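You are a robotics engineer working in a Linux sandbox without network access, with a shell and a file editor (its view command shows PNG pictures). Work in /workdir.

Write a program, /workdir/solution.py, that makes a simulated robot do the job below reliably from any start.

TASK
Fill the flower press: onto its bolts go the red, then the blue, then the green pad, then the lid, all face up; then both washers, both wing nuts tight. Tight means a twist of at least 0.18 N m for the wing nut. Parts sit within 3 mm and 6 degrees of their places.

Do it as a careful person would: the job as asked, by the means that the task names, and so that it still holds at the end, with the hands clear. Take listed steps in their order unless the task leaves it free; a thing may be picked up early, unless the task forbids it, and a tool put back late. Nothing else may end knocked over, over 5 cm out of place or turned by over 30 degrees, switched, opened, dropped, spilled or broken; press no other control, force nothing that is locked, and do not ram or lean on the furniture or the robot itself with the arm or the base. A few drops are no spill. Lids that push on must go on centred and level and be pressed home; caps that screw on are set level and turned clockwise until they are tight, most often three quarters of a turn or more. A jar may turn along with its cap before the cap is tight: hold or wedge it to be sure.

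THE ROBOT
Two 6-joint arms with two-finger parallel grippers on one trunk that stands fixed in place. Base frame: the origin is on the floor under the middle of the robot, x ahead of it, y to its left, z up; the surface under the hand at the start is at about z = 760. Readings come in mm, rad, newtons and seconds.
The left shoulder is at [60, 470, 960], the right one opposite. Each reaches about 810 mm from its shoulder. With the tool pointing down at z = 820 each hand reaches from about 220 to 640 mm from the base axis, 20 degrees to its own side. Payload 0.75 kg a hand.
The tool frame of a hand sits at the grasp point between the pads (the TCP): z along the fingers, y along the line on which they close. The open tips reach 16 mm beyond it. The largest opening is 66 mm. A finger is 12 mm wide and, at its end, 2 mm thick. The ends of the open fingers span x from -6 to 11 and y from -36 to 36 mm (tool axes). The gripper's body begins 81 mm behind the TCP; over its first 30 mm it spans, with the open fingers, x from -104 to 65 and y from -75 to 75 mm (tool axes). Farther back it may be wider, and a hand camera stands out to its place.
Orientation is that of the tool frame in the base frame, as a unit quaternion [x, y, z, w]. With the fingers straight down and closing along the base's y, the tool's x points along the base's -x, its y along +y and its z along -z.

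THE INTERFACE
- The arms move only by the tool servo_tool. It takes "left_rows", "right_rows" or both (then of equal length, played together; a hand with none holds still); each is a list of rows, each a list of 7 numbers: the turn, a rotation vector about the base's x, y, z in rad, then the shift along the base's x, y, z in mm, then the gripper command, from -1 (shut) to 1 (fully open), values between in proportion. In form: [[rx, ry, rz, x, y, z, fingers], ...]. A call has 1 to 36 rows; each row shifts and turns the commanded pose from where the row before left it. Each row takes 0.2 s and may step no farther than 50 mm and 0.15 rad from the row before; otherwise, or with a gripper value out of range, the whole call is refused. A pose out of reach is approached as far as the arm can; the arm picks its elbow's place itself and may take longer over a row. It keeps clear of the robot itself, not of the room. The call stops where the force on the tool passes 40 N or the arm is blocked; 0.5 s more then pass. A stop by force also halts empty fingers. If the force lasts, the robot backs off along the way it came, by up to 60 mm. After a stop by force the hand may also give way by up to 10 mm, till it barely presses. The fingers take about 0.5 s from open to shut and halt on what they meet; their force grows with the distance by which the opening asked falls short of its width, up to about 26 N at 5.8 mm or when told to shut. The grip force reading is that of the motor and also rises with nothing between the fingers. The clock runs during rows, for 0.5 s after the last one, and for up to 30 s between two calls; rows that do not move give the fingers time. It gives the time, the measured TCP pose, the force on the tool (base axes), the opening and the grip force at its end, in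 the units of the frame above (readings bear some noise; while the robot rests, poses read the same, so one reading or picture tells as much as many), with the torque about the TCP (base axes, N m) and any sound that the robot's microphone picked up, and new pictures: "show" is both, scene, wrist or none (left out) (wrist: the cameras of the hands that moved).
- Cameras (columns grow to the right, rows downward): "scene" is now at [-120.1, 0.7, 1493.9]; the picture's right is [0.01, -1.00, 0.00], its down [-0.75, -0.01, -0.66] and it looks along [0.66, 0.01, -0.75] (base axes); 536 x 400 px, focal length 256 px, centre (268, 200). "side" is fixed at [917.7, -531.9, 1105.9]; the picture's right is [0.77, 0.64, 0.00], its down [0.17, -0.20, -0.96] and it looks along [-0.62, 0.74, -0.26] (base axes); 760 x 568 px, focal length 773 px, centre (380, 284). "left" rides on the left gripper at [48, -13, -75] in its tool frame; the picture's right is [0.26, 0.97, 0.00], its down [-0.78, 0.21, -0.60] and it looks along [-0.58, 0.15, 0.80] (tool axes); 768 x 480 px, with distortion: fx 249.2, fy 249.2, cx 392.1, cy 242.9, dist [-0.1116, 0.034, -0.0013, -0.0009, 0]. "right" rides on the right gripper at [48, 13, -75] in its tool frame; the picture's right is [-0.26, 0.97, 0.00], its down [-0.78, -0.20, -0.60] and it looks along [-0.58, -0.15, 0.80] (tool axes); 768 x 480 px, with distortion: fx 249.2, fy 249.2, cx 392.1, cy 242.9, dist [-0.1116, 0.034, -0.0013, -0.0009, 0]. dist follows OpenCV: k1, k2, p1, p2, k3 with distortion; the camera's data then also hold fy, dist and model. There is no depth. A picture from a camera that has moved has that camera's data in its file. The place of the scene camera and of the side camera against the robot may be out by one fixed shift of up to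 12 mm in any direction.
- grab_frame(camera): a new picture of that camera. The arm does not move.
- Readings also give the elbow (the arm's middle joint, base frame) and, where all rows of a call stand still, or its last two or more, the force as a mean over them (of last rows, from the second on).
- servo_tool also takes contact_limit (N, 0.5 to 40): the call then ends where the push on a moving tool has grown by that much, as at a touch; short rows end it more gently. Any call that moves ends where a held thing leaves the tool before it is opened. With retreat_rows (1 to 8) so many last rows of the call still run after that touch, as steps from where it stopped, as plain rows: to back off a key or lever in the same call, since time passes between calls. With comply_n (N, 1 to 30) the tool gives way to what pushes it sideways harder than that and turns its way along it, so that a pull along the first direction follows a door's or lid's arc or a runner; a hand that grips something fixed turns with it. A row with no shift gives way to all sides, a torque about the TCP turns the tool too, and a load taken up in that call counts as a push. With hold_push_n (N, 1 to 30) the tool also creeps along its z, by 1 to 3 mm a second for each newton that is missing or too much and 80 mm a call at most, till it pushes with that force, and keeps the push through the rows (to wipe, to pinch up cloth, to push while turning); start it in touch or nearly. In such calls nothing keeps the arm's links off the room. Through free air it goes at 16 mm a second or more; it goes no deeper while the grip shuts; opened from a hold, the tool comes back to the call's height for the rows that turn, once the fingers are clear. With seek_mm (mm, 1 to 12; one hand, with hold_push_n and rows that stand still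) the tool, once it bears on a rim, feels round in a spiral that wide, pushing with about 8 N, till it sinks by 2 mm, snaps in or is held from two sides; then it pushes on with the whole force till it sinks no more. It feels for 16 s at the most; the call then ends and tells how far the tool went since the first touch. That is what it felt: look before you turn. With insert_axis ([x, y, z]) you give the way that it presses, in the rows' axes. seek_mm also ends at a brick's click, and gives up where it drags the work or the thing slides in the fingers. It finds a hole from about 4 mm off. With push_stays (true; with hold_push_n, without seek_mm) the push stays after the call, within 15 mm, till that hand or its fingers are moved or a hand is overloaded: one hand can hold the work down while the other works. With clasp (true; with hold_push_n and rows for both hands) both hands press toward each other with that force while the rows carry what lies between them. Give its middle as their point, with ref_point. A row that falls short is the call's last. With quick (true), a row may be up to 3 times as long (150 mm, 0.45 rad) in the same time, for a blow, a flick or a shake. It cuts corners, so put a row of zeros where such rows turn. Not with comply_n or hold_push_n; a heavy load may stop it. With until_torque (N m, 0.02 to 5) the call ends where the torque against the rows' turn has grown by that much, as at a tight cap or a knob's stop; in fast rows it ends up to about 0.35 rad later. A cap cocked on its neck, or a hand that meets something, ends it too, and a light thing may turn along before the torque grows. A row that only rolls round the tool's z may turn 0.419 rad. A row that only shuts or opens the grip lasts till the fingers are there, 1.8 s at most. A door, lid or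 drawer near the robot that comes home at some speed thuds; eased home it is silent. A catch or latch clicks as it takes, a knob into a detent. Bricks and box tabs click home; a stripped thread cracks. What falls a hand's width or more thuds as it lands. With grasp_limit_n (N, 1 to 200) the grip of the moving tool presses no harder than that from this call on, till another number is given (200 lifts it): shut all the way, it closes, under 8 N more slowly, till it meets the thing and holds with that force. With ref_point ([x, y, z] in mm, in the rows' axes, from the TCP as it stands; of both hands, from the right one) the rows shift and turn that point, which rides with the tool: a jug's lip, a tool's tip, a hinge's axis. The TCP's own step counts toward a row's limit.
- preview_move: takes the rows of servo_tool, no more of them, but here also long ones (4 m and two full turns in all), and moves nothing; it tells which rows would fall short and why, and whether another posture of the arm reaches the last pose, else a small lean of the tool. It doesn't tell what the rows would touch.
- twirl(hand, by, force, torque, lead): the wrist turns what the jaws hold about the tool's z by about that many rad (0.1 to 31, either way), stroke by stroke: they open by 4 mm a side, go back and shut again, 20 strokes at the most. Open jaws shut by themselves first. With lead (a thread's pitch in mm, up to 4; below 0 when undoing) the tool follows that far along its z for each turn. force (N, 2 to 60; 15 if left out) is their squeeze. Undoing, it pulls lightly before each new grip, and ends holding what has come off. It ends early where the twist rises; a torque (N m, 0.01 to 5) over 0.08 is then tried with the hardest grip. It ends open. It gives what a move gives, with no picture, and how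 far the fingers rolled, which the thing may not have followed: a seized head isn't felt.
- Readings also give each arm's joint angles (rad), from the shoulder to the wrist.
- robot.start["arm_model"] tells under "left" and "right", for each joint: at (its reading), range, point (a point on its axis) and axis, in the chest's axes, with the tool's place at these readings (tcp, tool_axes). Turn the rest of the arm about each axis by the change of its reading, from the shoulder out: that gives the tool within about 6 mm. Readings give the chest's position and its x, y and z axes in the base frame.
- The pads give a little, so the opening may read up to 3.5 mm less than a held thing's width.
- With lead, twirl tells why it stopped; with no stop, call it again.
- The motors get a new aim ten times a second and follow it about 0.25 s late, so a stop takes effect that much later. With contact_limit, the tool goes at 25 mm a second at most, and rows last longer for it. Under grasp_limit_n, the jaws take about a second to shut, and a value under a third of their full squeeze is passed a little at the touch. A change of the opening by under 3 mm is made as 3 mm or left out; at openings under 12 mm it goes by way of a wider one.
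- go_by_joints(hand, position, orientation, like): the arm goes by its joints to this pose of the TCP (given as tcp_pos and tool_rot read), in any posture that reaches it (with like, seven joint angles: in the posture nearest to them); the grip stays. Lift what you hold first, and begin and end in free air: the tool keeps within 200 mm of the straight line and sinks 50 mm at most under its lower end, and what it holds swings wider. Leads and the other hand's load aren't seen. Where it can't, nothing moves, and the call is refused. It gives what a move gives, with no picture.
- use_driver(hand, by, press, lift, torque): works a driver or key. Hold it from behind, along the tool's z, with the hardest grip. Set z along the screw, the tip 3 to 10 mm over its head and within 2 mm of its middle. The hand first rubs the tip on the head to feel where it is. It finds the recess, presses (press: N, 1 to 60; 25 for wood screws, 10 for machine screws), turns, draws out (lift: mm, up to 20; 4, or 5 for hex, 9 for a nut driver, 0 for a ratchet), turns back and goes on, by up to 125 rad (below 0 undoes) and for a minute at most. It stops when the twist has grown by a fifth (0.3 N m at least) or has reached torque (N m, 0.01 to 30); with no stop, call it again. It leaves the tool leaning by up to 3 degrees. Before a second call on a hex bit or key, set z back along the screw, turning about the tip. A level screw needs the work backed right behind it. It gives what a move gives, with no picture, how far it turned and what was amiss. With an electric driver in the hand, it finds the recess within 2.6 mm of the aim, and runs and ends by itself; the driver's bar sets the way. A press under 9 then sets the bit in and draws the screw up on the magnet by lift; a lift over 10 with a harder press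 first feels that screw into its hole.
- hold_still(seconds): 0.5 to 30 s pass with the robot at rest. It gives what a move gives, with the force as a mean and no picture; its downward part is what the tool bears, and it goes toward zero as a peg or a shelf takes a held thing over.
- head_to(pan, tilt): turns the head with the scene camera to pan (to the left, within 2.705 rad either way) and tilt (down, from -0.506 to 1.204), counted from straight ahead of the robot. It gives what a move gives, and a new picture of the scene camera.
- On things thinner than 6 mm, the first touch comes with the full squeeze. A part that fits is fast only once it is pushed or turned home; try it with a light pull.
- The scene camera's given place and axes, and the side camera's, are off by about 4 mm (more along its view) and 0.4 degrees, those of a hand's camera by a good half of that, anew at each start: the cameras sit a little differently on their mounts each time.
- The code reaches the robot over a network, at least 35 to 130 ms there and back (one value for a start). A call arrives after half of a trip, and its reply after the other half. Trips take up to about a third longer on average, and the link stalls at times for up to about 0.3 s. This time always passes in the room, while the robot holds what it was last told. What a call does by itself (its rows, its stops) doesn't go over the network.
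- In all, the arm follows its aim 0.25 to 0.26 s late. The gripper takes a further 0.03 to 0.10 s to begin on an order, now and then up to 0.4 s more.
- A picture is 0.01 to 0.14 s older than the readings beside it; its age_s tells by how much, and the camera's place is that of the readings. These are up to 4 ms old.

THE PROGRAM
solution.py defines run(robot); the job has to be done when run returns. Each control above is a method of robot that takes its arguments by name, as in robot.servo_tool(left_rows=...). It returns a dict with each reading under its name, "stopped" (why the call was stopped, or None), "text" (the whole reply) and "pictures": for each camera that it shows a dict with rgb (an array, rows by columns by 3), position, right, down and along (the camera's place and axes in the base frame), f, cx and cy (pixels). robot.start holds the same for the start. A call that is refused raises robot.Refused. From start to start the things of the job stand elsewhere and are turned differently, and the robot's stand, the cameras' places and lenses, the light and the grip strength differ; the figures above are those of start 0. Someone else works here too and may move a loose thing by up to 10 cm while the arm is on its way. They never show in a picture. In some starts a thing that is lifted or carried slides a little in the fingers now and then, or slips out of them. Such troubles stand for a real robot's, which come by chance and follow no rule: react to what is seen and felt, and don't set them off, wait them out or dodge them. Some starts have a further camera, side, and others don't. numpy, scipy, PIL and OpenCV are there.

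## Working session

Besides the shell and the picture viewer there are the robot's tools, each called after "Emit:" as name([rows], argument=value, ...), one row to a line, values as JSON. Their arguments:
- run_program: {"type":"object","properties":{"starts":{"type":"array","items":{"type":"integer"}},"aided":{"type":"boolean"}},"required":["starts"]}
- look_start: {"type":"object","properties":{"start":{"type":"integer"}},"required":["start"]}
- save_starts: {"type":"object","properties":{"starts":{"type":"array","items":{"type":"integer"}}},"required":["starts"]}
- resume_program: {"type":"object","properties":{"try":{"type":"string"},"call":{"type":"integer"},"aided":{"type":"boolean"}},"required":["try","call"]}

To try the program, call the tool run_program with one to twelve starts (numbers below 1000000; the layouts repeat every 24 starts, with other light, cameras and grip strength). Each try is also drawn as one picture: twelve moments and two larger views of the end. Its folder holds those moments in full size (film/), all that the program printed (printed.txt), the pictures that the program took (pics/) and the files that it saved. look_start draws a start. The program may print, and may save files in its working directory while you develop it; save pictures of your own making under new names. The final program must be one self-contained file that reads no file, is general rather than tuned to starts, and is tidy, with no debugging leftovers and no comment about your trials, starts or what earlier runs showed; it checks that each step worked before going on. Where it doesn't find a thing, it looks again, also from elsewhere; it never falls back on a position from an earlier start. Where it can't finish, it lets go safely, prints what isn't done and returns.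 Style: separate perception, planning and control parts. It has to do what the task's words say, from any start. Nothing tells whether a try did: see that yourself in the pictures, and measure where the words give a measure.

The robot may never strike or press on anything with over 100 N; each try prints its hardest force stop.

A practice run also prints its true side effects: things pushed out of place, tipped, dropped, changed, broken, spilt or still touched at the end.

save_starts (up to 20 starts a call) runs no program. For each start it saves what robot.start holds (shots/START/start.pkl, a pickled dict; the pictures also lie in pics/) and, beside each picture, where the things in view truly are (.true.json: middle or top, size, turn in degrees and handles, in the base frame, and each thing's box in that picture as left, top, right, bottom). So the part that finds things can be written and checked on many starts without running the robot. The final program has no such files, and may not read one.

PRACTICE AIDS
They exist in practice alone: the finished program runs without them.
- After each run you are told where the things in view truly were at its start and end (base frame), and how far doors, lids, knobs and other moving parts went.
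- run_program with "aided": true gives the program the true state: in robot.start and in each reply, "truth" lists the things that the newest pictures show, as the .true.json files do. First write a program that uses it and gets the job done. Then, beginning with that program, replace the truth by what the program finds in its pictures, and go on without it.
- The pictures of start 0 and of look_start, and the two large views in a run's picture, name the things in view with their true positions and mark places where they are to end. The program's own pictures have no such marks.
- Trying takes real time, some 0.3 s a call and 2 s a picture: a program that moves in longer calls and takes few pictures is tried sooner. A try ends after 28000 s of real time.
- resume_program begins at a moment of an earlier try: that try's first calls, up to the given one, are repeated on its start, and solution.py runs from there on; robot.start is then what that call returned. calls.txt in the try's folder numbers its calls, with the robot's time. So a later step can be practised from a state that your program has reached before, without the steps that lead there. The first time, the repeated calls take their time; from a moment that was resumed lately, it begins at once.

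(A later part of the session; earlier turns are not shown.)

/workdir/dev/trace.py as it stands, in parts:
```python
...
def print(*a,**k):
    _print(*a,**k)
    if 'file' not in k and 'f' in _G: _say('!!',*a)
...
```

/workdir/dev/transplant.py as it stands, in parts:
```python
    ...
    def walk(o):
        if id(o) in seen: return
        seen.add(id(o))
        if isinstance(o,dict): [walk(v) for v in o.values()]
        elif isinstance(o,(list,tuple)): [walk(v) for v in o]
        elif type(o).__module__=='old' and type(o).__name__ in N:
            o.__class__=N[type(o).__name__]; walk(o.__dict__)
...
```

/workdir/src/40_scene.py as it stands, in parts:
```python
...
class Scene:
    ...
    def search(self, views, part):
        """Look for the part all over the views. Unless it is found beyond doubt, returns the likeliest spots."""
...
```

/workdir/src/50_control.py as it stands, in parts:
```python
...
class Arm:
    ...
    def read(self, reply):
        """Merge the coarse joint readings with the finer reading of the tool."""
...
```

```bash
cd /workdir; cat src/65_handling.py
```

```text
# ======================================================================================
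# Control 3: handling
# ======================================================================================

NUT_SINKS, PITCH = 2.7, 1.0         # how far a nut drops over its bolt before the thread begins
TIGHT_READING = 0.33                # N m at the wrist: the 0.18 asked for, the joint's friction and a margin


class HoleSearch:
    """Where a bolt may be from where it was seen, given the places at which a part has failed to drop over it."""

    def __init__(self, catch):
        steps = np.arange(-25, 26) * catch / 5
        self.catch, self.offsets = catch, np.dstack(np.meshgrid(steps, steps, [0.0]))
        distance = np.linalg.norm(self.offsets, axis=2) / catch
        self.belief = np.exp(-0.5 * distance ** 2) + 0.03 * np.exp(-0.1 * distance ** 2)

    def best(self):
        return self.offsets.reshape(-1, 3)[ndimage.gaussian_filter(self.belief, 3).argmax()]

    def rule_out(self, offset):
        self.belief *= 1 - 0.85 * np.exp(-(flat_distance(self.offsets, offset) / self.catch) ** 4)


class Hands(Lookout):
    """Picks things up, sets them down, puts them over the bolts and turns the nuts."""

    def __init__(self, robot):
        super().__init__(robot)
        self.attempt = None

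    def pick(self, move):
        arm, part = move.arm, move.part
        self.attempt = Attempt(arm, part, move.grip.tool[:3, 2], move.goal[:3, 3])
        self.travel(arm, move.grip.above(55))
        arm.open_to(max(move.grip.opening, 44))
        self.scene.estimator.loosen_height(arm.side)
        part.sure = False
        for height in (55, 20, 35):
            self.go_straight(arm, move.grip.above(height), 90)
            if self.scene.track(self.look(arm), part) and height < 55:
                break
        else:
            raise Setback("the %s is no longer where it was" % part.name)
        grip = move.grip
        arm.open_to(grip.opening)
        self._lower_around(arm, grip)
        if not arm.shut_on(grip.widths):
            raise Setback("the fingers missed the %s" % part.name)
        hold = invert(arm.tool) @ part.pose
        across = apply(hold, part.shape.hull)[:, 1]
        arm.load = Load(part, shifted(hold, -Y_AXIS * (across.min() + across.max()) / 2), grip, part.pose)
        part.lose(part.middle)

    def _lower_around(self, arm, grip):
        for height, lift in ((12, 2.5), (0, 0.7)):
            self.go_straight(arm, grip.above(height), 40, learn=bool(height))
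            if arm.settle(grip.above(height), FINGERTIP, 0.7 + height / 12, lift, tries=5) > 4 + height / 4:
                raise Setback("the %s hand is held up" % arm.side)
        if grip.bear:
            arm.bear_down(grip.bear)

    @staticmethod
    def check_load(arm):
        if not arm.holds(arm.load.grip.widths):
            raise Setback("the %s has slipped" % arm.load.part.name)

    def let_go(self, arm, z=None):
        """Open and rise. The part is expected where it was held, or level below there at the height z."""
        load, arm.load = arm.load, None
        T = arm.tool @ load.hold
        self.scene.estimator.put(load.part, T if z is None else level_pose(*T[:2, 3], z, yaw_of(T)), spread(1.5, 1.5, 0.02, 0.03))
        arm.open_to(load.grip.opening)
        self.go_straight(arm, shifted(arm.tool, UP * 45), learn=False)

    def _lay_flat(self, arm):
        """Lower the upper end of a slab that stands on the other end, as far as the hand can. It swivels in the fingers."""
        slab, start, path = arm.load.part, arm.tool, []
        corners = apply(start @ arm.load.hold, slab.shape.hull)
        lever = apply(start, FINGERTIP) - corners[np.argsort(corners[:, 2])[:2]].mean(0)
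        for angle in np.arange(4 * DEG, 86 * DEG - angle_between(lever, UP), 4 * DEG):
            tool = shifted(start, turn(unit(np.cross(UP, lever)) * angle) @ lever - lever)
            if np.isinf(self.planner.strain(arm, tool) + self.planner.crowding(arm, tool, SLAB_OPENING, slab)):
                break
            path.append(self.planner.joints(arm, tool))
        if path:
            arm.glide(path, speed=40, learn=False)

    def put_down(self, arm, goal):
        """How the part has come to rest remains to be seen."""
        part, tool = arm.load.part, goal @ invert(arm.load.hold)
        self.travel(arm, shifted(tool, UP * 10))
        self.check_load(arm)
        self.go_straight(arm, shifted(tool, UP * 1.5), 25)
        arm.settle(shifted(tool, UP * 1.5), FINGERTIP, 3, 1.2, 0.05, tries=3)
        arm.bear_down(1.5)
        if not part.shape.small and abs(goal[2, 0]) > 0.8:
            self._lay_flat(arm)
        self.let_go(arm)
        part.lose(self.scene.spot_under(part.middle))

    def carry(self, move):
        self.pick(move)
        self.put_down(move.arm, move.goal)

    def _put_back(self, arm):
        """Set the load down as it lay or, if the hand can't do that, as the hand stood."""
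        load = arm.load
        if self.planner.best_goal(arm, load.part, load.hold, load.grip.opening, [Goal(load.origin, 0)]):
            self.put_down(arm, load.origin)
        else:
            now, before = (apply(T, load.part.shape.hull)[:, 2].min() for T in (load.grip.tool @ load.hold, load.origin))
            self.put_down(arm, shifted(load.grip.tool @ load.hold, UP * max(before - now, 0)))

    def _free(self, arm):
        if arm.load and arm.opening < 1:
            arm.load.part.lose(self.scene.spot_under(apply(arm.tool, FINGERTIP)))
            arm.load = None
        if arm.load and arm.load.origin is not None:
            with contextlib.suppress(Setback):
                self._put_back(arm)
        if arm.load:
            self.let_go(arm)
        elif apply(arm.tool, FINGERTIP)[2] < OVERHEAD:
            arm.open_to(min(max(arm.fingers, arm.opening + 14), FULL_OPENING))
            self.go_straight(arm, shifted(arm.tool, UP * 50), learn=False)

    def free_hands(self):
        """Put back what is carried, let go of all else and rise clear."""
        for arm in self.arms.values():
            with contextlib.suppress(Setback):
                if not arm.holds_press:
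                    self._free(arm)
        with contextlib.suppress(Setback):
            self.release_press()

    def recover(self):
        """After a setback: note what has failed, and free the hands."""
        if self.attempt:
            self.planner.failures.append(self.attempt)
        self.attempt = None
        self.free_hands()

    # ---- Over the bolts

    def _see_load(self, arm, view):
        """Measure the load's pose in the hand; returns whether it has slid."""
        self.check_load(arm)
        load = arm.load
        hold, slid = self.scene.held_pose(view, load.part.shape, load.expected)
        if hold is None:
            raise Setback("the %s can't be made out in the fingers" % load.part.name)
        load.hold, load.expected = hold, hold if slid else load.expected
        tipped = angle_between((load.grip.tool @ hold)[:3, 2], load.origin[:3, 2])
        if tipped > (7 if load.part in self.scene.nuts else 15) * DEG:
            raise Setback("the %s has tipped in the fingers" % load.part.name)
        return slid

    def _tool_for(self, arm, place, shift):
        """The tool's pose that has the load at `place` in the frame of the press, then shifted."""
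        return shifted(self.scene.press.pose @ place @ invert(arm.load.hold), shift)

    def _see_bolts(self, arm, place, bolts):
        scene, press = self.scene, self.scene.press
        points = apply(press.pose, [point + rim for bolt in bolts for point in (bolt.tip, bolt.foot + UP * bolt.seat)
                                    for rim in 6 * circle(4)])
        scene.estimator.loosen(press, spread(0.5, 0.05, 0.001, 0.004))
        scene.estimator.loosen_height(arm.side)
        peeks = self.planner.peeks(arm, self.cameras[arm.side], self._tool_for(arm, place, UP * 11), points)
        self.travel(arm, peeks[0])
        seen = False
        for tool in peeks:
            self.go_straight(arm, tool, 90)
            view = self.look(arm)
            self._see_load(arm, view)
            seen = scene.track(view, press)
            seen |= any([scene.track_bolt(view, bolt) for bolt in bolts])
        if not seen:
            press.sure = False
            raise Setback("the press is no longer where it was")

    def _touch_down(self, arm, tool, catch, depth):
        """Bring the load just over its place and bear down. Returns how far from there it landed."""
        point = arm.load.hold[:3, 3]
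        self.go_straight(arm, shifted(tool, UP * 6), learn=False)
        arc = arm.shoulder_arc(point)[0]
        spin = 0.03 if arm.load.part.shape.small else 0.005
        arm.settle(shifted(tool, arc * 3.5), point, catch, 1.4, spin, tries=4)
        height = -arm.miss(tool, point)[2]
        arm.settle(shifted(tool, arc * height), point, 0.4 * catch, 1.0, spin)
        landing = -arm.miss(tool, point)[:3]
        arm.bear_down(landing[2] + depth)
        return landing - arc * landing[2]

    def depth_on(self, arm, bolts):
        """How far the load's underside is below the tips of the bolts, at the least."""
        return apply(invert(arm.tool @ arm.load.hold) @ self.scene.press.pose, [bolt.tip for bolt in bolts])[:, 2].min()

    def landings(self, arm, place, bolts, catch, enough):
        """Try to get the load's holes over the bolts, and yield whenever it has sunk by `enough`.
        At `place` its underside is level with their tips; it drops over them from up to `catch` off."""
        search, depths, sunk = HoleSearch(catch), [0.0], False
        for attempt in range(12):
            if sunk or attempt % 4 == 0:
                self._see_bolts(arm, place, bolts)
            offset, level = search.best(), np.clip(np.median(depths), -2.5, 1.5)
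            tool = self._tool_for(arm, place, offset - UP * level)
            search.rule_out(offset + self._touch_down(arm, tool, catch, enough + 6))
            if 0.9 < self.depth_on(arm, bolts) - level < enough:        # it may have just begun to sink
                self.go_straight(arm, shifted(arm.tool, -UP * 7), 12, learn=False)
            if self._see_load(arm, self.look(arm)):
                search = HoleSearch(catch)
            depths.append(self.depth_on(arm, bolts))
            sunk = depths[-1] > level + enough
            if sunk:
                yield
            self.go_straight(arm, shifted(arm.tool, UP * 8), 30, learn=False)
        raise Setback("the %s won't go over the bolt" % arm.load.part.name)

    def lower_load(self, arm, seat):
        """Down along the bolts until the load, or the fingertips under it, are at `seat` in the frame of the press."""
        tips = apply(invert(arm.load.hold), finger_corners(FINGER_CUTS[:1], 0, 0))[:, 2].min()
        seat = shifted(seat, UP * max(-tips, 0))
        step = -arm.miss(self._tool_for(arm, seat, 0), arm.load.hold[:3, 3])[:3] * [0.5, 0.5, 1]
        for _ in range(3):
            self.go_straight(arm, shifted(arm.tool, -step), 25, learn=False)
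            self.check_load(arm)
            step = -arm.miss(self._tool_for(arm, seat, 0), arm.load.hold[:3, 3])[2] * UP
            if step[2] < 1.8:
                return
        if step[2] > 5:
            raise Setback("the %s sticks on the bolts" % arm.load.part.name)

    # ---- The press

    def hold_press(self, move):
        """Grip the base, slide it to the move's goal and hold it down there."""
        arm, press = move.arm, self.scene.press
        self.pick(move)
        hold, arm.load, arm.holds_press = arm.load.hold, None, True
        self._note_press(arm.tool @ hold)
        tool = move.goal @ invert(press.pose) @ arm.tool
        if flat_distance(tool[:3, 3], arm.tool[:3, 3]) > 3:
            self.go_straight(arm, tool, 50, learn=False)
            arm.settle(tool, FINGERTIP, 3, 3, 0.03, tries=2)
        self.go_straight(arm, shifted(arm.tool, -UP * 8), 20, learn=False)
        self._note_press(arm.tool @ hold)

    def _note_press(self, T):
        self.scene.estimator.put(self.scene.press, level_pose(*T[:2, 3], TABLE_Z, yaw_of(T)), spread(1.2, 0.2, 0.005, 0.012))

    def release_press(self):
        for arm in (arm for arm in self.arms.values() if arm.holds_press):
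            arm.holds_press = False
            arm.follow([arm.q], learn=False)
            arm.open_to(SLAB_OPENING)
            self.go_straight(arm, shifted(arm.tool, UP * 60), learn=False)
            self._note_press(self.scene.press.pose)
            self.scene.press.sure = self.scene.track(self.look(arm), self.scene.press)

    def slide_press(self, move):
        self.hold_press(move)
        self.release_press()

    # ---- Turning a nut

    def _turn(self, arm, tool, hub, end, step, push):
        """Turn the gripped nut clockwise until the last joint is at `end` or the nut is tight. Returns whether it is."""
        angle, firm = end - arm.wrist, 0
        path = self.planner.stroke(arm, shifted(tool, -UP * push), hub, angle)
        arm.load.origin = None
        for piece in np.array_split(path, min(int(abs(angle) / step) + 1, len(path))):
            arm.follow(list(piece), learn=False, rest=False)
            self.check_load(arm)
            firm = firm + 1 if arm.torque[2] > TIGHT_READING - 0.04 else 0
            if arm.torque[2] > TIGHT_READING and (firm > 1 or arm.twist > TIGHT_READING):
                return True
        return False

    def _release_nut(self, arm, z):
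        """Relax the wrist, open, and note where the nut is on its bolt."""
        arm.follow([arm.q], learn=False, rest=False)
        nut, T = arm.load.part, arm.tool @ arm.load.hold
        arm.load = None
        self.scene.estimator.put(nut, level_pose(*T[:2, 3], z, yaw_of(T)), spread(1.0, 0.3, 0.01, 0.08))
        arm.open_to(Nut.size + 14)

    def _is_on_bolt(self, arm):
        """Nudge the held nut both ways along the press: on the bolt it can't move against the hand that holds the press."""
        tool, along, places = shifted(arm.tool, -UP * 3), self.scene.press.pose[:3, 0], []
        for shift in (4.5, -4.5, 0):
            self.go_straight(arm, shifted(tool, along * shift), 25, learn=False)
            places.append((arm.tool - self.planner.other(arm).tool)[:3, 3] @ along)
        self.check_load(arm)
        return places[0] - places[1] < 3

    def start_nut(self, arm, bolt):
        """Put the held nut over the bolt and turn it as far as the wrist goes, so that the thread takes."""
        tip, origin = apply(self.scene.press.pose, bolt.tip), arm.load.origin
        tool = hub_tool(tip, self.planner.azimuth_at(arm, tip, WRIST_TURN - 20 * DEG))
        place = invert(self.scene.press.pose) @ level_pose(*tip, yaw_of(tool @ arm.load.hold))
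        for _ in self.landings(arm, place, [bolt], 0.55, NUT_SINKS / 3):
            angle = arm.wrist + WRIST_TURN
            self._turn(arm, arm.tool, (arm.tool @ arm.load.hold)[:3, 3], -WRIST_TURN, 7.0, 4.0)
            if self._is_on_bolt(arm):
                self._release_nut(arm, tip[2] - NUT_SINKS - PITCH * angle / (2 * np.pi))
                return
            arm.load.origin = origin

    def _over_nut(self, arm, nut):
        """The tool's pose at which a stroke begins."""
        hub = nut.pose[:3, 3]
        middle = self.planner.azimuth_at(arm, hub, STROKE_END[arm.side] + 110 * DEG)
        return hub_tool(hub, middle + wrap(yaw_of(nut.pose) - middle, np.pi))

    def return_to_nut(self, arm, nut, T):
        """Lower the open hand around a nut that is already on its bolt, at about the pose T."""
        self.scene.estimator.put(nut, T, spread(1.5, 0.5, 0.02, 0.1))
        self.travel(arm, shifted(self._over_nut(arm, nut), UP * 30))
        arm.open_to(Nut.size + 14)
        if not self.scene.track(self.look(arm), nut):
            nut.sure = False
            raise Setback("the wing nut is no longer on its bolt")
        self.go_straight(arm, self._over_nut(arm, nut), 40)

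    def turn_nut(self, arm, nut, seat):
        """One stroke: turn the open hand back, grip the hub and turn on. Returns whether the nut is tight."""
        start = self.planner.joints(arm, self._over_nut(arm, nut))
        back = self.planner.stroke(arm, self._over_nut(arm, nut), nut.pose[:3, 3], arm.wrist - arm.kin.sense * start[5])
        arm.follow(back[-2::-1] + [start])
        nut.sure = False
        self.scene.track(self.look(arm), nut)
        tool, hub = self._over_nut(arm, nut), nut.pose[:3, 3]
        grip = Grip(tool, Nut.size + 14, held_widths(Nut.width), 0)
        if arm.settle(tool, FINGERTIP, 0.8, 1.2, 0.06, tries=5) > 4 or not arm.shut_on(grip.widths):
            raise Setback("the fingers missed the nut's hub")
        arm.load = Load(nut, invert(tool) @ nut.pose, grip, None)
        before, near_seat = arm.wrist, hub[2] < seat + 1.3
        tight = self._turn(arm, tool, hub, STROKE_END[arm.side], 0.45 if near_seat else 1.7, 1.0)
        self._release_nut(arm, max(seat, hub[2] - PITCH * (before - arm.wrist) / (2 * np.pi)))
        if tight and hub[2] > seat + 2:
            raise Setback("the wing nut jams above its washer")
        return tight
```

```bash
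cd /workdir; python3 -c "
import cv2,numpy as np
im=cv2.imread('runs/041_start154/film.png'); print(im.shape)
t=[]
for r in range(3):
    for c in range(4):
        f=im[r*200:(r+1)*200,c*320:(c+1)*320]
        g=cv2.resize(f[45:115,110:230],None,fx=3,fy=3,interpolation=cv2.INTER_CUBIC); g[:18,:50]=cv2.resize(f[:18,:50],(50,18)); t.append(g)
cv2.imwrite('viz/a.png',np.vstack([np.hstack(t[i:i+4]) for i in (0,4,8)]))
"
```

```text
(1000, 1280, 3)
```

View /workdir/viz/a.png

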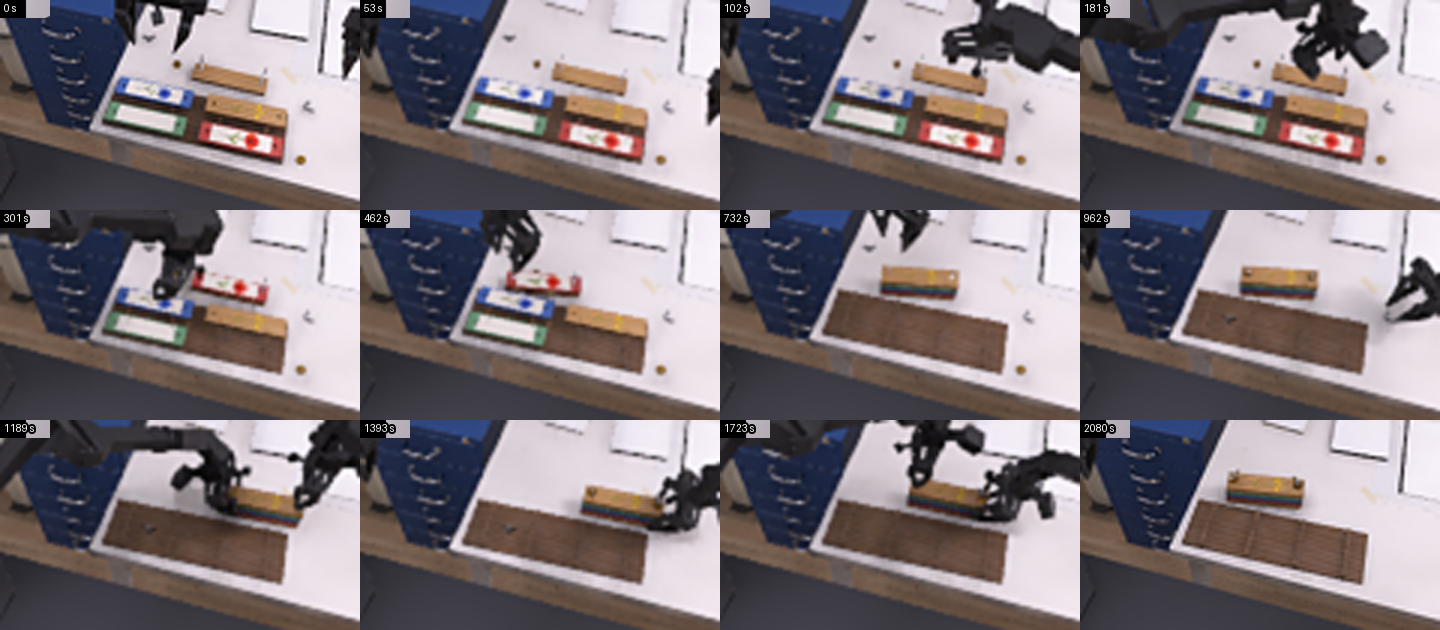

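```bash
cd /workdir; awk '$2>270 && $2<470 {printf "%s:%s:%s  ", $1,$2,substr($4,1,5)}' runs/041_start154/calls.txt; echo; cp solution.py dev/solution_041.py; md5sum solution.py runs/041_start154/solution.py
```

```text
113:270.6:servo  114:271.9:servo  115:273.3:servo  116:274.6:servo  117:276.0:servo  118:277.4:servo  119:280.5:servo  120:281.6:hold_  121:281.6:grab_  122:285.3:servo  123:286.7:servo  124:288.9:servo  125:291.6:servo  126:292.7:hold_  127:292.7:grab_  128:300.5:servo  129:301.9:servo  130:303.0:hold_  131:303.0:grab_  132:304.8:servo  133:305.8:hold_  134:305.9:grab_  135:307.6:servo  136:309.2:servo  137:310.5:servo  138:317.1:servo  139:325.1:servo  140:328.7:servo  141:330.1:servo  142:331.1:hold_  143:331.1:grab_  144:336.3:servo  145:337.3:hold_  146:337.4:grab_  147:342.9:servo  148:344.3:servo  149:345.6:servo  150:347.0:servo  151:348.4:servo  152:349.7:servo  153:351.1:servo  154:354.1:servo  155:355.1:hold_  156:355.2:grab_  157:363.6:servo  158:366.8:servo  159:368.8:servo  160:370.1:servo  161:371.7:servo  162:373.1:servo  163:374.4:servo  164:376.6:servo  165:379.3:servo  166:380.7:servo  167:383.6:servo  168:387.9:servo  169:388.9:hold_  170:388.9:grab_  171:393.2:servo  172:394.2:hold_  173:394.3:grab_  174:398.5:servo  175:399.5:hold_  176:399.6:grab_  177:406.3:servo  178:407.9:servo  179:409.3:servo  180:410.4:hold_  181:410.4:grab_  182:412.0:servo  183:413.1:hold_  184:413.1:grab_  185:414.8:servo  186:416.3:servo  187:417.7:servo  188:419.1:servo  189:420.4:servo  190:421.8:servo  191:423.5:servo  192:429.7:servo  193:431.1:servo  194:432.1:hold_  195:432.2:grab_  196:436.6:servo  197:437.6:hold_  198:437.7:grab_  199:441.3:servo  200:442.9:servo  201:444.4:servo  202:446.6:servo  203:449.3:servo  204:450.7:servo  205:453.5:servo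  206:456.7:servo  207:457.7:hold_  208:457.8:grab_  209:462.0:servo  210:463.0:hold_  211:463.1:grab_  212:467.3:servo  213:468.4:hold_  214:468.4:grab_  
7cf584ed0ff4420113ecdea50e31925c  solution.py
7cf584ed0ff4420113ecdea50e31925c  runs/041_start154/solution.py
```

```bash
cd /workdir; cat > solution.py <<'E'
def run(robot):
    s = robot.start
    print({k: s[k] for k in ("clock", "left_tcp_pos", "right_tcp_pos", "left_force", "left_opening") if k in s})
    robot.grab_frame(camera="left")
    robot.grab_frame(camera="scene")
E
```

```text
(no output)
```

Emit:
resume_program(try="041_start154", call=145)

```text
start 154: the program ran to its end; ended at 338 s after 2 calls; force stops 0; side effects: press cornflower is still touched; picture: runs/042_start154/film.png
truly, at the start (base frame, mm): flower press base middle [511.0, 24.0, 794.0], turned -90.0 degrees; poppy pad middle [341.0, -34.0, 777.0], turned -88.0 degrees; cornflower pad middle [410.0, 183.0, 777.0], turned -88.0 degrees; blotter pad middle [332.0, 180.0, 777.0], turned -88.0 degrees; flower press lid middle [419.0, -31.0, 779.0], turned -88.0 degrees; thick washer middle [524.0, 159.0, 763.0], turned -84.0 degrees; thick washer middle [338.0, -169.0, 763.0], turned -156.0 degrees; wing nut middle [589.0, 252.0, 766.0], turned 108.0 degrees; wing nut middle [484.0, -170.0, 766.0], turned 26.0 degrees; drying board middle [376.0, 75.0, 766.0], turned -88.0 degrees
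truly, at the end (base frame, mm): flower press base middle [510.0, 25.0, 794.0], turned -89.0 degrees; poppy pad middle [510.0, 24.0, 778.0], turned -89.0 degrees; cornflower pad middle [433.0, 76.0, 837.0], turned 90.0 degrees; blotter pad middle [332.0, 180.0, 777.0], turned -88.0 degrees; flower press lid middle [419.0, -31.0, 779.0], turned -88.0 degrees; thick washer middle [524.0, 159.0, 763.0], turned -84.0 degrees; thick washer middle [338.0, -169.0, 763.0], turned -156.0 degrees; wing nut middle [589.0, 252.0, 766.0], turned 108.0 degrees; wing nut middle [484.0, -170.0, 766.0], turned 26.0 degrees; drying board middle [376.0, 75.0, 766.0], turned -88.0 degrees; sketch block middle [825.0, 140.0, 764.0], turned -95.0 degrees; large paper block middle [805.0, -65.0, 765.0], turned -87.0 degrees; round brush middle [614.0, -525.0, 775.0], turned 90.0 degrees
truly, parts that move: sketchbook cover turns from 0 (shut) to 180 (open) degrees: 180 at the start, 180 to 180 on the way, 180 at the end; painted page turns from 0 (shut) to 180 (open) degrees: -0 at the start, -0 to -0 on the way, -0 at the end
{'clock': 337.3, 'left_tcp_pos': [431.4, 80.7, 849.3], 'right_tcp_pos': [253.6, -426.7, 1001.2], 'left_force': [2.7, -1.8, -0.5], 'left_opening': 49.0}
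```

Emit:
resume_program(try="041_start154", call=155)

```text
start 154: the program ran to its end; ended at 355 s after 2 calls; force stops 0; side effects: press cornflower is still touched; picture: runs/043_start154/film.png
truly, at the start (base frame, mm): flower press base middle [511.0, 24.0, 794.0], turned -90.0 degrees; poppy pad middle [341.0, -34.0, 777.0], turned -88.0 degrees; cornflower pad middle [410.0, 183.0, 777.0], turned -88.0 degrees; blotter pad middle [332.0, 180.0, 777.0], turned -88.0 degrees; flower press lid middle [419.0, -31.0, 779.0], turned -88.0 degrees; thick washer middle [524.0, 159.0, 763.0], turned -84.0 degrees; thick washer middle [338.0, -169.0, 763.0], turned -156.0 degrees; wing nut middle [589.0, 252.0, 766.0], turned 108.0 degrees; wing nut middle [484.0, -170.0, 766.0], turned 26.0 degrees; drying board middle [376.0, 75.0, 766.0], turned -88.0 degrees
truly, at the end (base frame, mm): flower press base middle [509.0, 25.0, 794.0], turned -89.0 degrees; poppy pad middle [510.0, 24.0, 778.0], turned -89.0 degrees; cornflower pad middle [508.0, 26.0, 824.0], turned 91.0 degrees; blotter pad middle [332.0, 180.0, 777.0], turned -88.0 degrees; flower press lid middle [419.0, -31.0, 779.0], turned -88.0 degrees; thick washer middle [524.0, 159.0, 763.0], turned -84.0 degrees; thick washer middle [338.0, -169.0, 763.0], turned -156.0 degrees; wing nut middle [589.0, 252.0, 766.0], turned 108.0 degrees; wing nut middle [484.0, -170.0, 766.0], turned 26.0 degrees; drying board middle [376.0, 75.0, 766.0], turned -88.0 degrees; large paper block middle [805.0, -65.0, 765.0], turned -87.0 degrees; sketch block middle [825.0, 140.0, 764.0], turned -95.0 degrees; sketchbook cover middle [749.0, -290.0, 762.0], turned to 180.0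 degrees (shut 0.0, open 180.0); round brush middle [614.0, -525.0, 775.0], turned 90.0 degrees
truly, parts that move: sketchbook cover turns from 0 (shut) to 180 (open) degrees: 180 at the start, 180 to 180 on the way, 180 at the end
{'clock': 355.1, 'left_tcp_pos': [506.0, 31.2, 835.5], 'right_tcp_pos': [253.6, -426.7, 1001.2], 'left_force': [4.3, -2.8, -0.2], 'left_opening': 49.0}
```

Emit:
resume_program(try="041_start154", call=158)

```text
start 154: the program ran to its end; ended at 367 s after 2 calls; force stops 0; side effects: press cornflower is still touched; picture: runs/044_start154/film.png
truly, at the start (base frame, mm): flower press base middle [511.0, 24.0, 794.0], turned -90.0 degrees; poppy pad middle [341.0, -34.0, 777.0], turned -88.0 degrees; cornflower pad middle [410.0, 183.0, 777.0], turned -88.0 degrees; blotter pad middle [332.0, 180.0, 777.0], turned -88.0 degrees; flower press lid middle [419.0, -31.0, 779.0], turned -88.0 degrees; thick washer middle [524.0, 159.0, 763.0], turned -84.0 degrees; thick washer middle [338.0, -169.0, 763.0], turned -156.0 degrees; wing nut middle [589.0, 252.0, 766.0], turned 108.0 degrees; wing nut middle [484.0, -170.0, 766.0], turned 26.0 degrees; drying board middle [376.0, 75.0, 766.0], turned -88.0 degrees
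truly, at the end (base frame, mm): flower press base middle [508.0, 26.0, 794.0], turned -89.0 degrees; poppy pad middle [508.0, 25.0, 778.0], turned -89.0 degrees; cornflower pad middle [409.0, 183.0, 789.0], turned -88.0 degrees; blotter pad middle [332.0, 180.0, 777.0], turned -88.0 degrees; flower press lid middle [419.0, -31.0, 779.0], turned -88.0 degrees; thick washer middle [524.0, 159.0, 763.0], turned -84.0 degrees; thick washer middle [338.0, -169.0, 763.0], turned -156.0 degrees; wing nut middle [589.0, 252.0, 766.0], turned 108.0 degrees; wing nut middle [484.0, -170.0, 766.0], turned 26.0 degrees; drying board middle [376.0, 75.0, 766.0], turned -88.0 degrees; sketch block middle [825.0, 140.0, 764.0], turned -95.0 degrees; round brush middle [614.0, -525.0, 775.0], turned 90.0 degrees
truly, parts that move: sketchbook cover turns from 0 (shut) to 180 (open) degrees: 180 at the start, 180 to 180 on the way, 180 at the end
{'clock': 366.8, 'left_tcp_pos': [409.4, 164.6, 799.9], 'right_tcp_pos': [253.5, -426.9, 1001.2], 'left_force': [0.4, 0.0, -0.3], 'left_opening': 49.0}
```

```bash
cd /workdir; cp dev/solution_041.py solution.py; md5sum solution.py; grep -n "def travel" -A42 src/60_looking.py src/50_control.py | cut -d- -f3- | head -90
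```

```text
7cf584ed0ff4420113ecdea50e31925c  solution.py
src/60_looking.py:41:    def travel(self, arm, tool, floor=0.0):
        if not self.planner.other(arm).holds_press:
            self.park(self.planner.other(arm))
        self._take_route(arm, tool, floor)

    def go_straight(self, arm, tool, speed=60, learn=True):
        arm.glide(self.planner.line(arm, arm.tool, tool), speed=speed, learn=learn)

    def look(self, arm):
        self.pause()
        raw = self.robot.grab_frame(camera=arm.side)["pictures"][arm.side]["rgb"]
        in_the_way = [self.planner.other_hand(arm)]
        if arm.load:
            in_the_way.append((arm.load.part.shape, arm.tool @ arm.load.hold))
        view = View(raw, self.cameras[arm.side], arm.q, arm.opening, in_the_way)
        self.scene.estimator.begin(view)
        return view

    def views_from(self, arm, tools):
        for tool in tools:
            if tool is not None:
                self.travel(arm, tool, OVERHEAD)
                arm.open_to(FULL_OPENING)
                yield self.look(arm)

    # ---- The whole table

    def sweep(self, arm, variant):
        """Views of the arm's half of the table; each variant looks from other places."""
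        shift = 35 * circle(5)[variant % 5] * bool(variant)
        axes = hand_axes(-25 * DEG * OUTWARD[arm.side] * (variant % 4))
        return self.views_from(arm, (self.planner.viewpoint(arm, self.cameras[arm.side], shift + (*point, TABLE_Z), 240, axes)
                                     for point in SWEEP[arm.side]))

    def _twisted_views(self, arm):
        """Views of a pad and of the press with the wrist turned and bent every way, which tell its errors apart."""
        scene, sign = self.scene, OUTWARD[arm.side]
        pad = min(scene.known(scene.press), key=lambda part: flat_distance(part.middle, (scene.press.middle + arm.kin.shoulder) / 2))
        for part, azimuth, lean, roll in ((pad, -120, 0, 0), (pad, -120, 25, -90), (pad, 50, 25, 30), (pad, 50, 0, 0),
                                          (scene.press, -20, 30, 0)):
            axes = hand_axes(azimuth * sign * DEG, lean * DEG, roll * sign * DEG)
            yield from self.views_from(arm, [self.planner.viewpoint(arm, self.cameras[arm.side], part.middle, 195, axes)])
```

```bash
cd /workdir; cat > dev/probe.py <<'E'
def run(robot):
    s = robot.start
    print({k: s[k] for k in ("clock", "left_tcp_pos", "left_force", "left_opening") if k in s})
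    robot.grab_frame(camera="scene")
E
cp dev/probe.py solution.py
```

```text
(no output)
```

Emit:
resume_program(try="041_start154", call=197)

```text
start 154: the program ran to its end; ended at 438 s after 1 calls; force stops 0; side effects: press cornflower is still touched; picture: runs/045_start154/film.png
truly, at the start (base frame, mm): flower press base middle [511.0, 24.0, 794.0], turned -90.0 degrees; poppy pad middle [341.0, -34.0, 777.0], turned -88.0 degrees; cornflower pad middle [410.0, 183.0, 777.0], turned -88.0 degrees; blotter pad middle [332.0, 180.0, 777.0], turned -88.0 degrees; flower press lid middle [419.0, -31.0, 779.0], turned -88.0 degrees; thick washer middle [524.0, 159.0, 763.0], turned -84.0 degrees; thick washer middle [338.0, -169.0, 763.0], turned -156.0 degrees; wing nut middle [589.0, 252.0, 766.0], turned 108.0 degrees; wing nut middle [484.0, -170.0, 766.0], turned 26.0 degrees; drying board middle [376.0, 75.0, 766.0], turned -88.0 degrees
truly, at the end (base frame, mm): flower press base middle [508.0, 26.0, 794.0], turned -89.0 degrees; poppy pad middle [508.0, 25.0, 778.0], turned -89.0 degrees; cornflower pad middle [431.0, 78.0, 844.0], turned -89.0 degrees; blotter pad middle [333.0, 180.0, 777.0], turned -88.0 degrees; flower press lid middle [419.0, -31.0, 779.0], turned -88.0 degrees; thick washer middle [524.0, 159.0, 763.0], turned -84.0 degrees; thick washer middle [338.0, -169.0, 763.0], turned -156.0 degrees; wing nut middle [589.0, 252.0, 766.0], turned 108.0 degrees; wing nut middle [484.0, -170.0, 766.0], turned 26.0 degrees; drying board middle [376.0, 75.0, 766.0], turned -88.0 degrees; sketch block middle [825.0, 140.0, 764.0], turned -95.0 degrees; large paper block middle [805.0, -65.0, 765.0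], turned -87.0 degrees; round brush middle [614.0, -525.0, 775.0], turned 90.0 degrees
truly, parts that move: sketchbook cover turns from 0 (shut) to 180 (open) degrees: 180 at the start, 180 to 180 on the way, 180 at the end
{'clock': 437.7, 'left_tcp_pos': [429.0, 82.8, 850.2], 'left_force': [-0.9, 0.9, -0.6], 'left_opening': 49.0}
```

```bash
cd /workdir; cp dev/solution_041.py solution.py; md5sum solution.py
```

```text
7cf584ed0ff4420113ecdea50e31925c  solution.py
```

```bash
cd /workdir; cp dev/probe.py solution.py
```

```text
(no output)
```

Emit:
resume_program(try="041_start154", call=210)

```text
start 154: the program ran to its end; ended at 463 s after 1 calls; force stops 0; side effects: none; picture: runs/046_start154/film.png
truly, at the start (base frame, mm): flower press base middle [511.0, 24.0, 794.0], turned -90.0 degrees; poppy pad middle [341.0, -34.0, 777.0], turned -88.0 degrees; cornflower pad middle [410.0, 183.0, 777.0], turned -88.0 degrees; blotter pad middle [332.0, 180.0, 777.0], turned -88.0 degrees; flower press lid middle [419.0, -31.0, 779.0], turned -88.0 degrees; thick washer middle [524.0, 159.0, 763.0], turned -84.0 degrees; thick washer middle [338.0, -169.0, 763.0], turned -156.0 degrees; wing nut middle [589.0, 252.0, 766.0], turned 108.0 degrees; wing nut middle [484.0, -170.0, 766.0], turned 26.0 degrees; drying board middle [376.0, 75.0, 766.0], turned -88.0 degrees
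truly, at the end (base frame, mm): flower press base middle [508.0, 26.0, 794.0], turned -89.0 degrees; poppy pad middle [508.0, 25.0, 778.0], turned -89.0 degrees; cornflower pad middle [410.0, 182.0, 777.0], turned -88.0 degrees; blotter pad middle [333.0, 180.0, 777.0], turned -88.0 degrees; flower press lid middle [419.0, -31.0, 779.0], turned -88.0 degrees; thick washer middle [524.0, 159.0, 763.0], turned -84.0 degrees; thick washer middle [338.0, -169.0, 763.0], turned -156.0 degrees; wing nut middle [589.0, 252.0, 766.0], turned 108.0 degrees; wing nut middle [484.0, -170.0, 766.0], turned 26.0 degrees; drying board middle [376.0, 75.0, 766.0], turned -88.0 degrees; round brush middle [614.0, -525.0, 775.0], turned 90.0 degrees
{'clock': 462.8, 'left_tcp_pos': [406.9, 191.3, 920.8], 'left_force': [1.6, -0.9, 0.2], 'left_opening': 65.9}
```

```bash
cd /workdir; cp dev/solution_041.py solution.py; md5sum solution.py
```

```text
7cf584ed0ff4420113ecdea50e31925c  solution.py
```

```bash
cd /workdir; md5sum solution.py; python3 -m pyflakes solution.py 2>&1 | head; sed -n 1,45p solution.py; echo ...; python3 - <<'E'
import tokenize,ast,re
src=open('solution.py').read()
bad=re.compile(r'\b(trial|start \d|starts|earlier run|run \d|tried|debug|todo|hack|fixme|practice|aided|truth|tuned|seen in)\b',re.I)
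for t in tokenize.generate_tokens(open('solution.py').readline):
    if t.type in (tokenize.COMMENT,tokenize.STRING) and bad.search(t.string): print(t.start[0],t.string[:160].replace('\n',' '))
tree=ast.parse(src)
names=[n.name for n in ast.walk(tree) if isinstance(n,(ast.FunctionDef,ast.ClassDef))]
names+=[e.id for n in tree.body if isinstance(n,ast.Assign) for t in n.targets for e in ast.walk(t) if isinstance(e,ast.Name)]
print('unused:',[n for n in set(names) if not n.startswith('__') and len(re.findall(r'\b%s\b'%n,src))<2])
print('prints:',[l.strip()[:90] for l in src.splitlines() if 'print(' in l])
print('longest line',max(map(len,src.splitlines())))
print([l for l in src.splitlines() if l.startswith('# ') and not l.startswith('# ==')][:30])
E
```

```text
7cf584ed0ff4420113ecdea50e31925c  solution.py
python3.13: No module named pyflakes
"""Fill the flower press: three pads, the lid, two washers and two tight wing nuts.

Parts of this file: geometry, perception, planning, control and the job's steps.
Lengths are in mm and angles in rad; poses are 4 x 4 matrices in the robot's base frame.
"""
import contextlib
import functools
import itertools
from collections import namedtuple

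import cv2
import numpy as np
from scipy import ndimage
from scipy.optimize import least_squares
from scipy.spatial import cKDTree
from scipy.spatial.transform import Rotation


class Setback(Exception):
    """A step didn't work out as planned."""


# ======================================================================================
# Geometry
# ======================================================================================

DEG = np.pi / 180
X_AXIS, Y_AXIS, UP = np.eye(3)


def unit(v):
    v = np.asarray(v, float)
    return v / np.maximum(np.linalg.norm(v, axis=-1, keepdims=True), 1e-12)


def wrap(angle, period=2 * np.pi):
    return (angle + period / 2) % period - period / 2


def skew(v):
    return np.array([[0, -v[2], v[1]], [v[2], 0, -v[0]], [-v[1], v[0], 0]], float)


def circle(n):
    angle = (np.arange(n) + 0.5) * 2 * np.pi / n
...
1626 # A move as it was tried: which way the fingers pointed, and the point where the part was to go.
unused: ['run']
prints: ['print("Setback in \'%s\': %s" % (name, setback))', 'print("Not done: " + "; ".join(name for name, _ in steps) if steps else "The press is fill']
longest line 139
['# Geometry', '# Perception 1: the shapes of the parts (origin in the middle of the underside, z up)', '# What an edge is expected to look like from its inner to its outer side.', "# Cuts through a finger: place along the tool's z, half width, inner and outer side beyond the opening.", '# Perception 2: pictures', '# Hue and its spread in degrees; least saturation, brightness and product of the two.', "# Perception 3: one Kalman filter for the arms' errors and the places of the parts", '# Perception 4: finding the parts and keeping track of them', '# Planning 1: ways to grip', '# Planning 2: which arm, which grip, where to, and by which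 way', '# A move as it was tried: which way the fingers pointed, and the point where the part was to go.', '# Control 1: the arms', '# Control 2: moving about and looking', '# Control 3: handling', '# The job']
```

```bash
cd /workdir; python3 -c "
import cv2,numpy as np,glob
t=[]
for r in sorted(glob.glob('runs/041_start*')):
    im=cv2.imread(r+'/film.png')
    f=im[400:600,960:1280]
    g=cv2.resize(f[35:115,100:220],None,fx=3,fy=3,interpolation=cv2.INTER_CUBIC); cv2.putText(g,r[-3:],(5,22),0,.7,(0,0,255),2); t.append(g)
cv2.imwrite('viz/a.png',np.vstack([np.hstack(t[i:i+4]) for i in (0,4,8)]))
"
```

```text
(no output)
```

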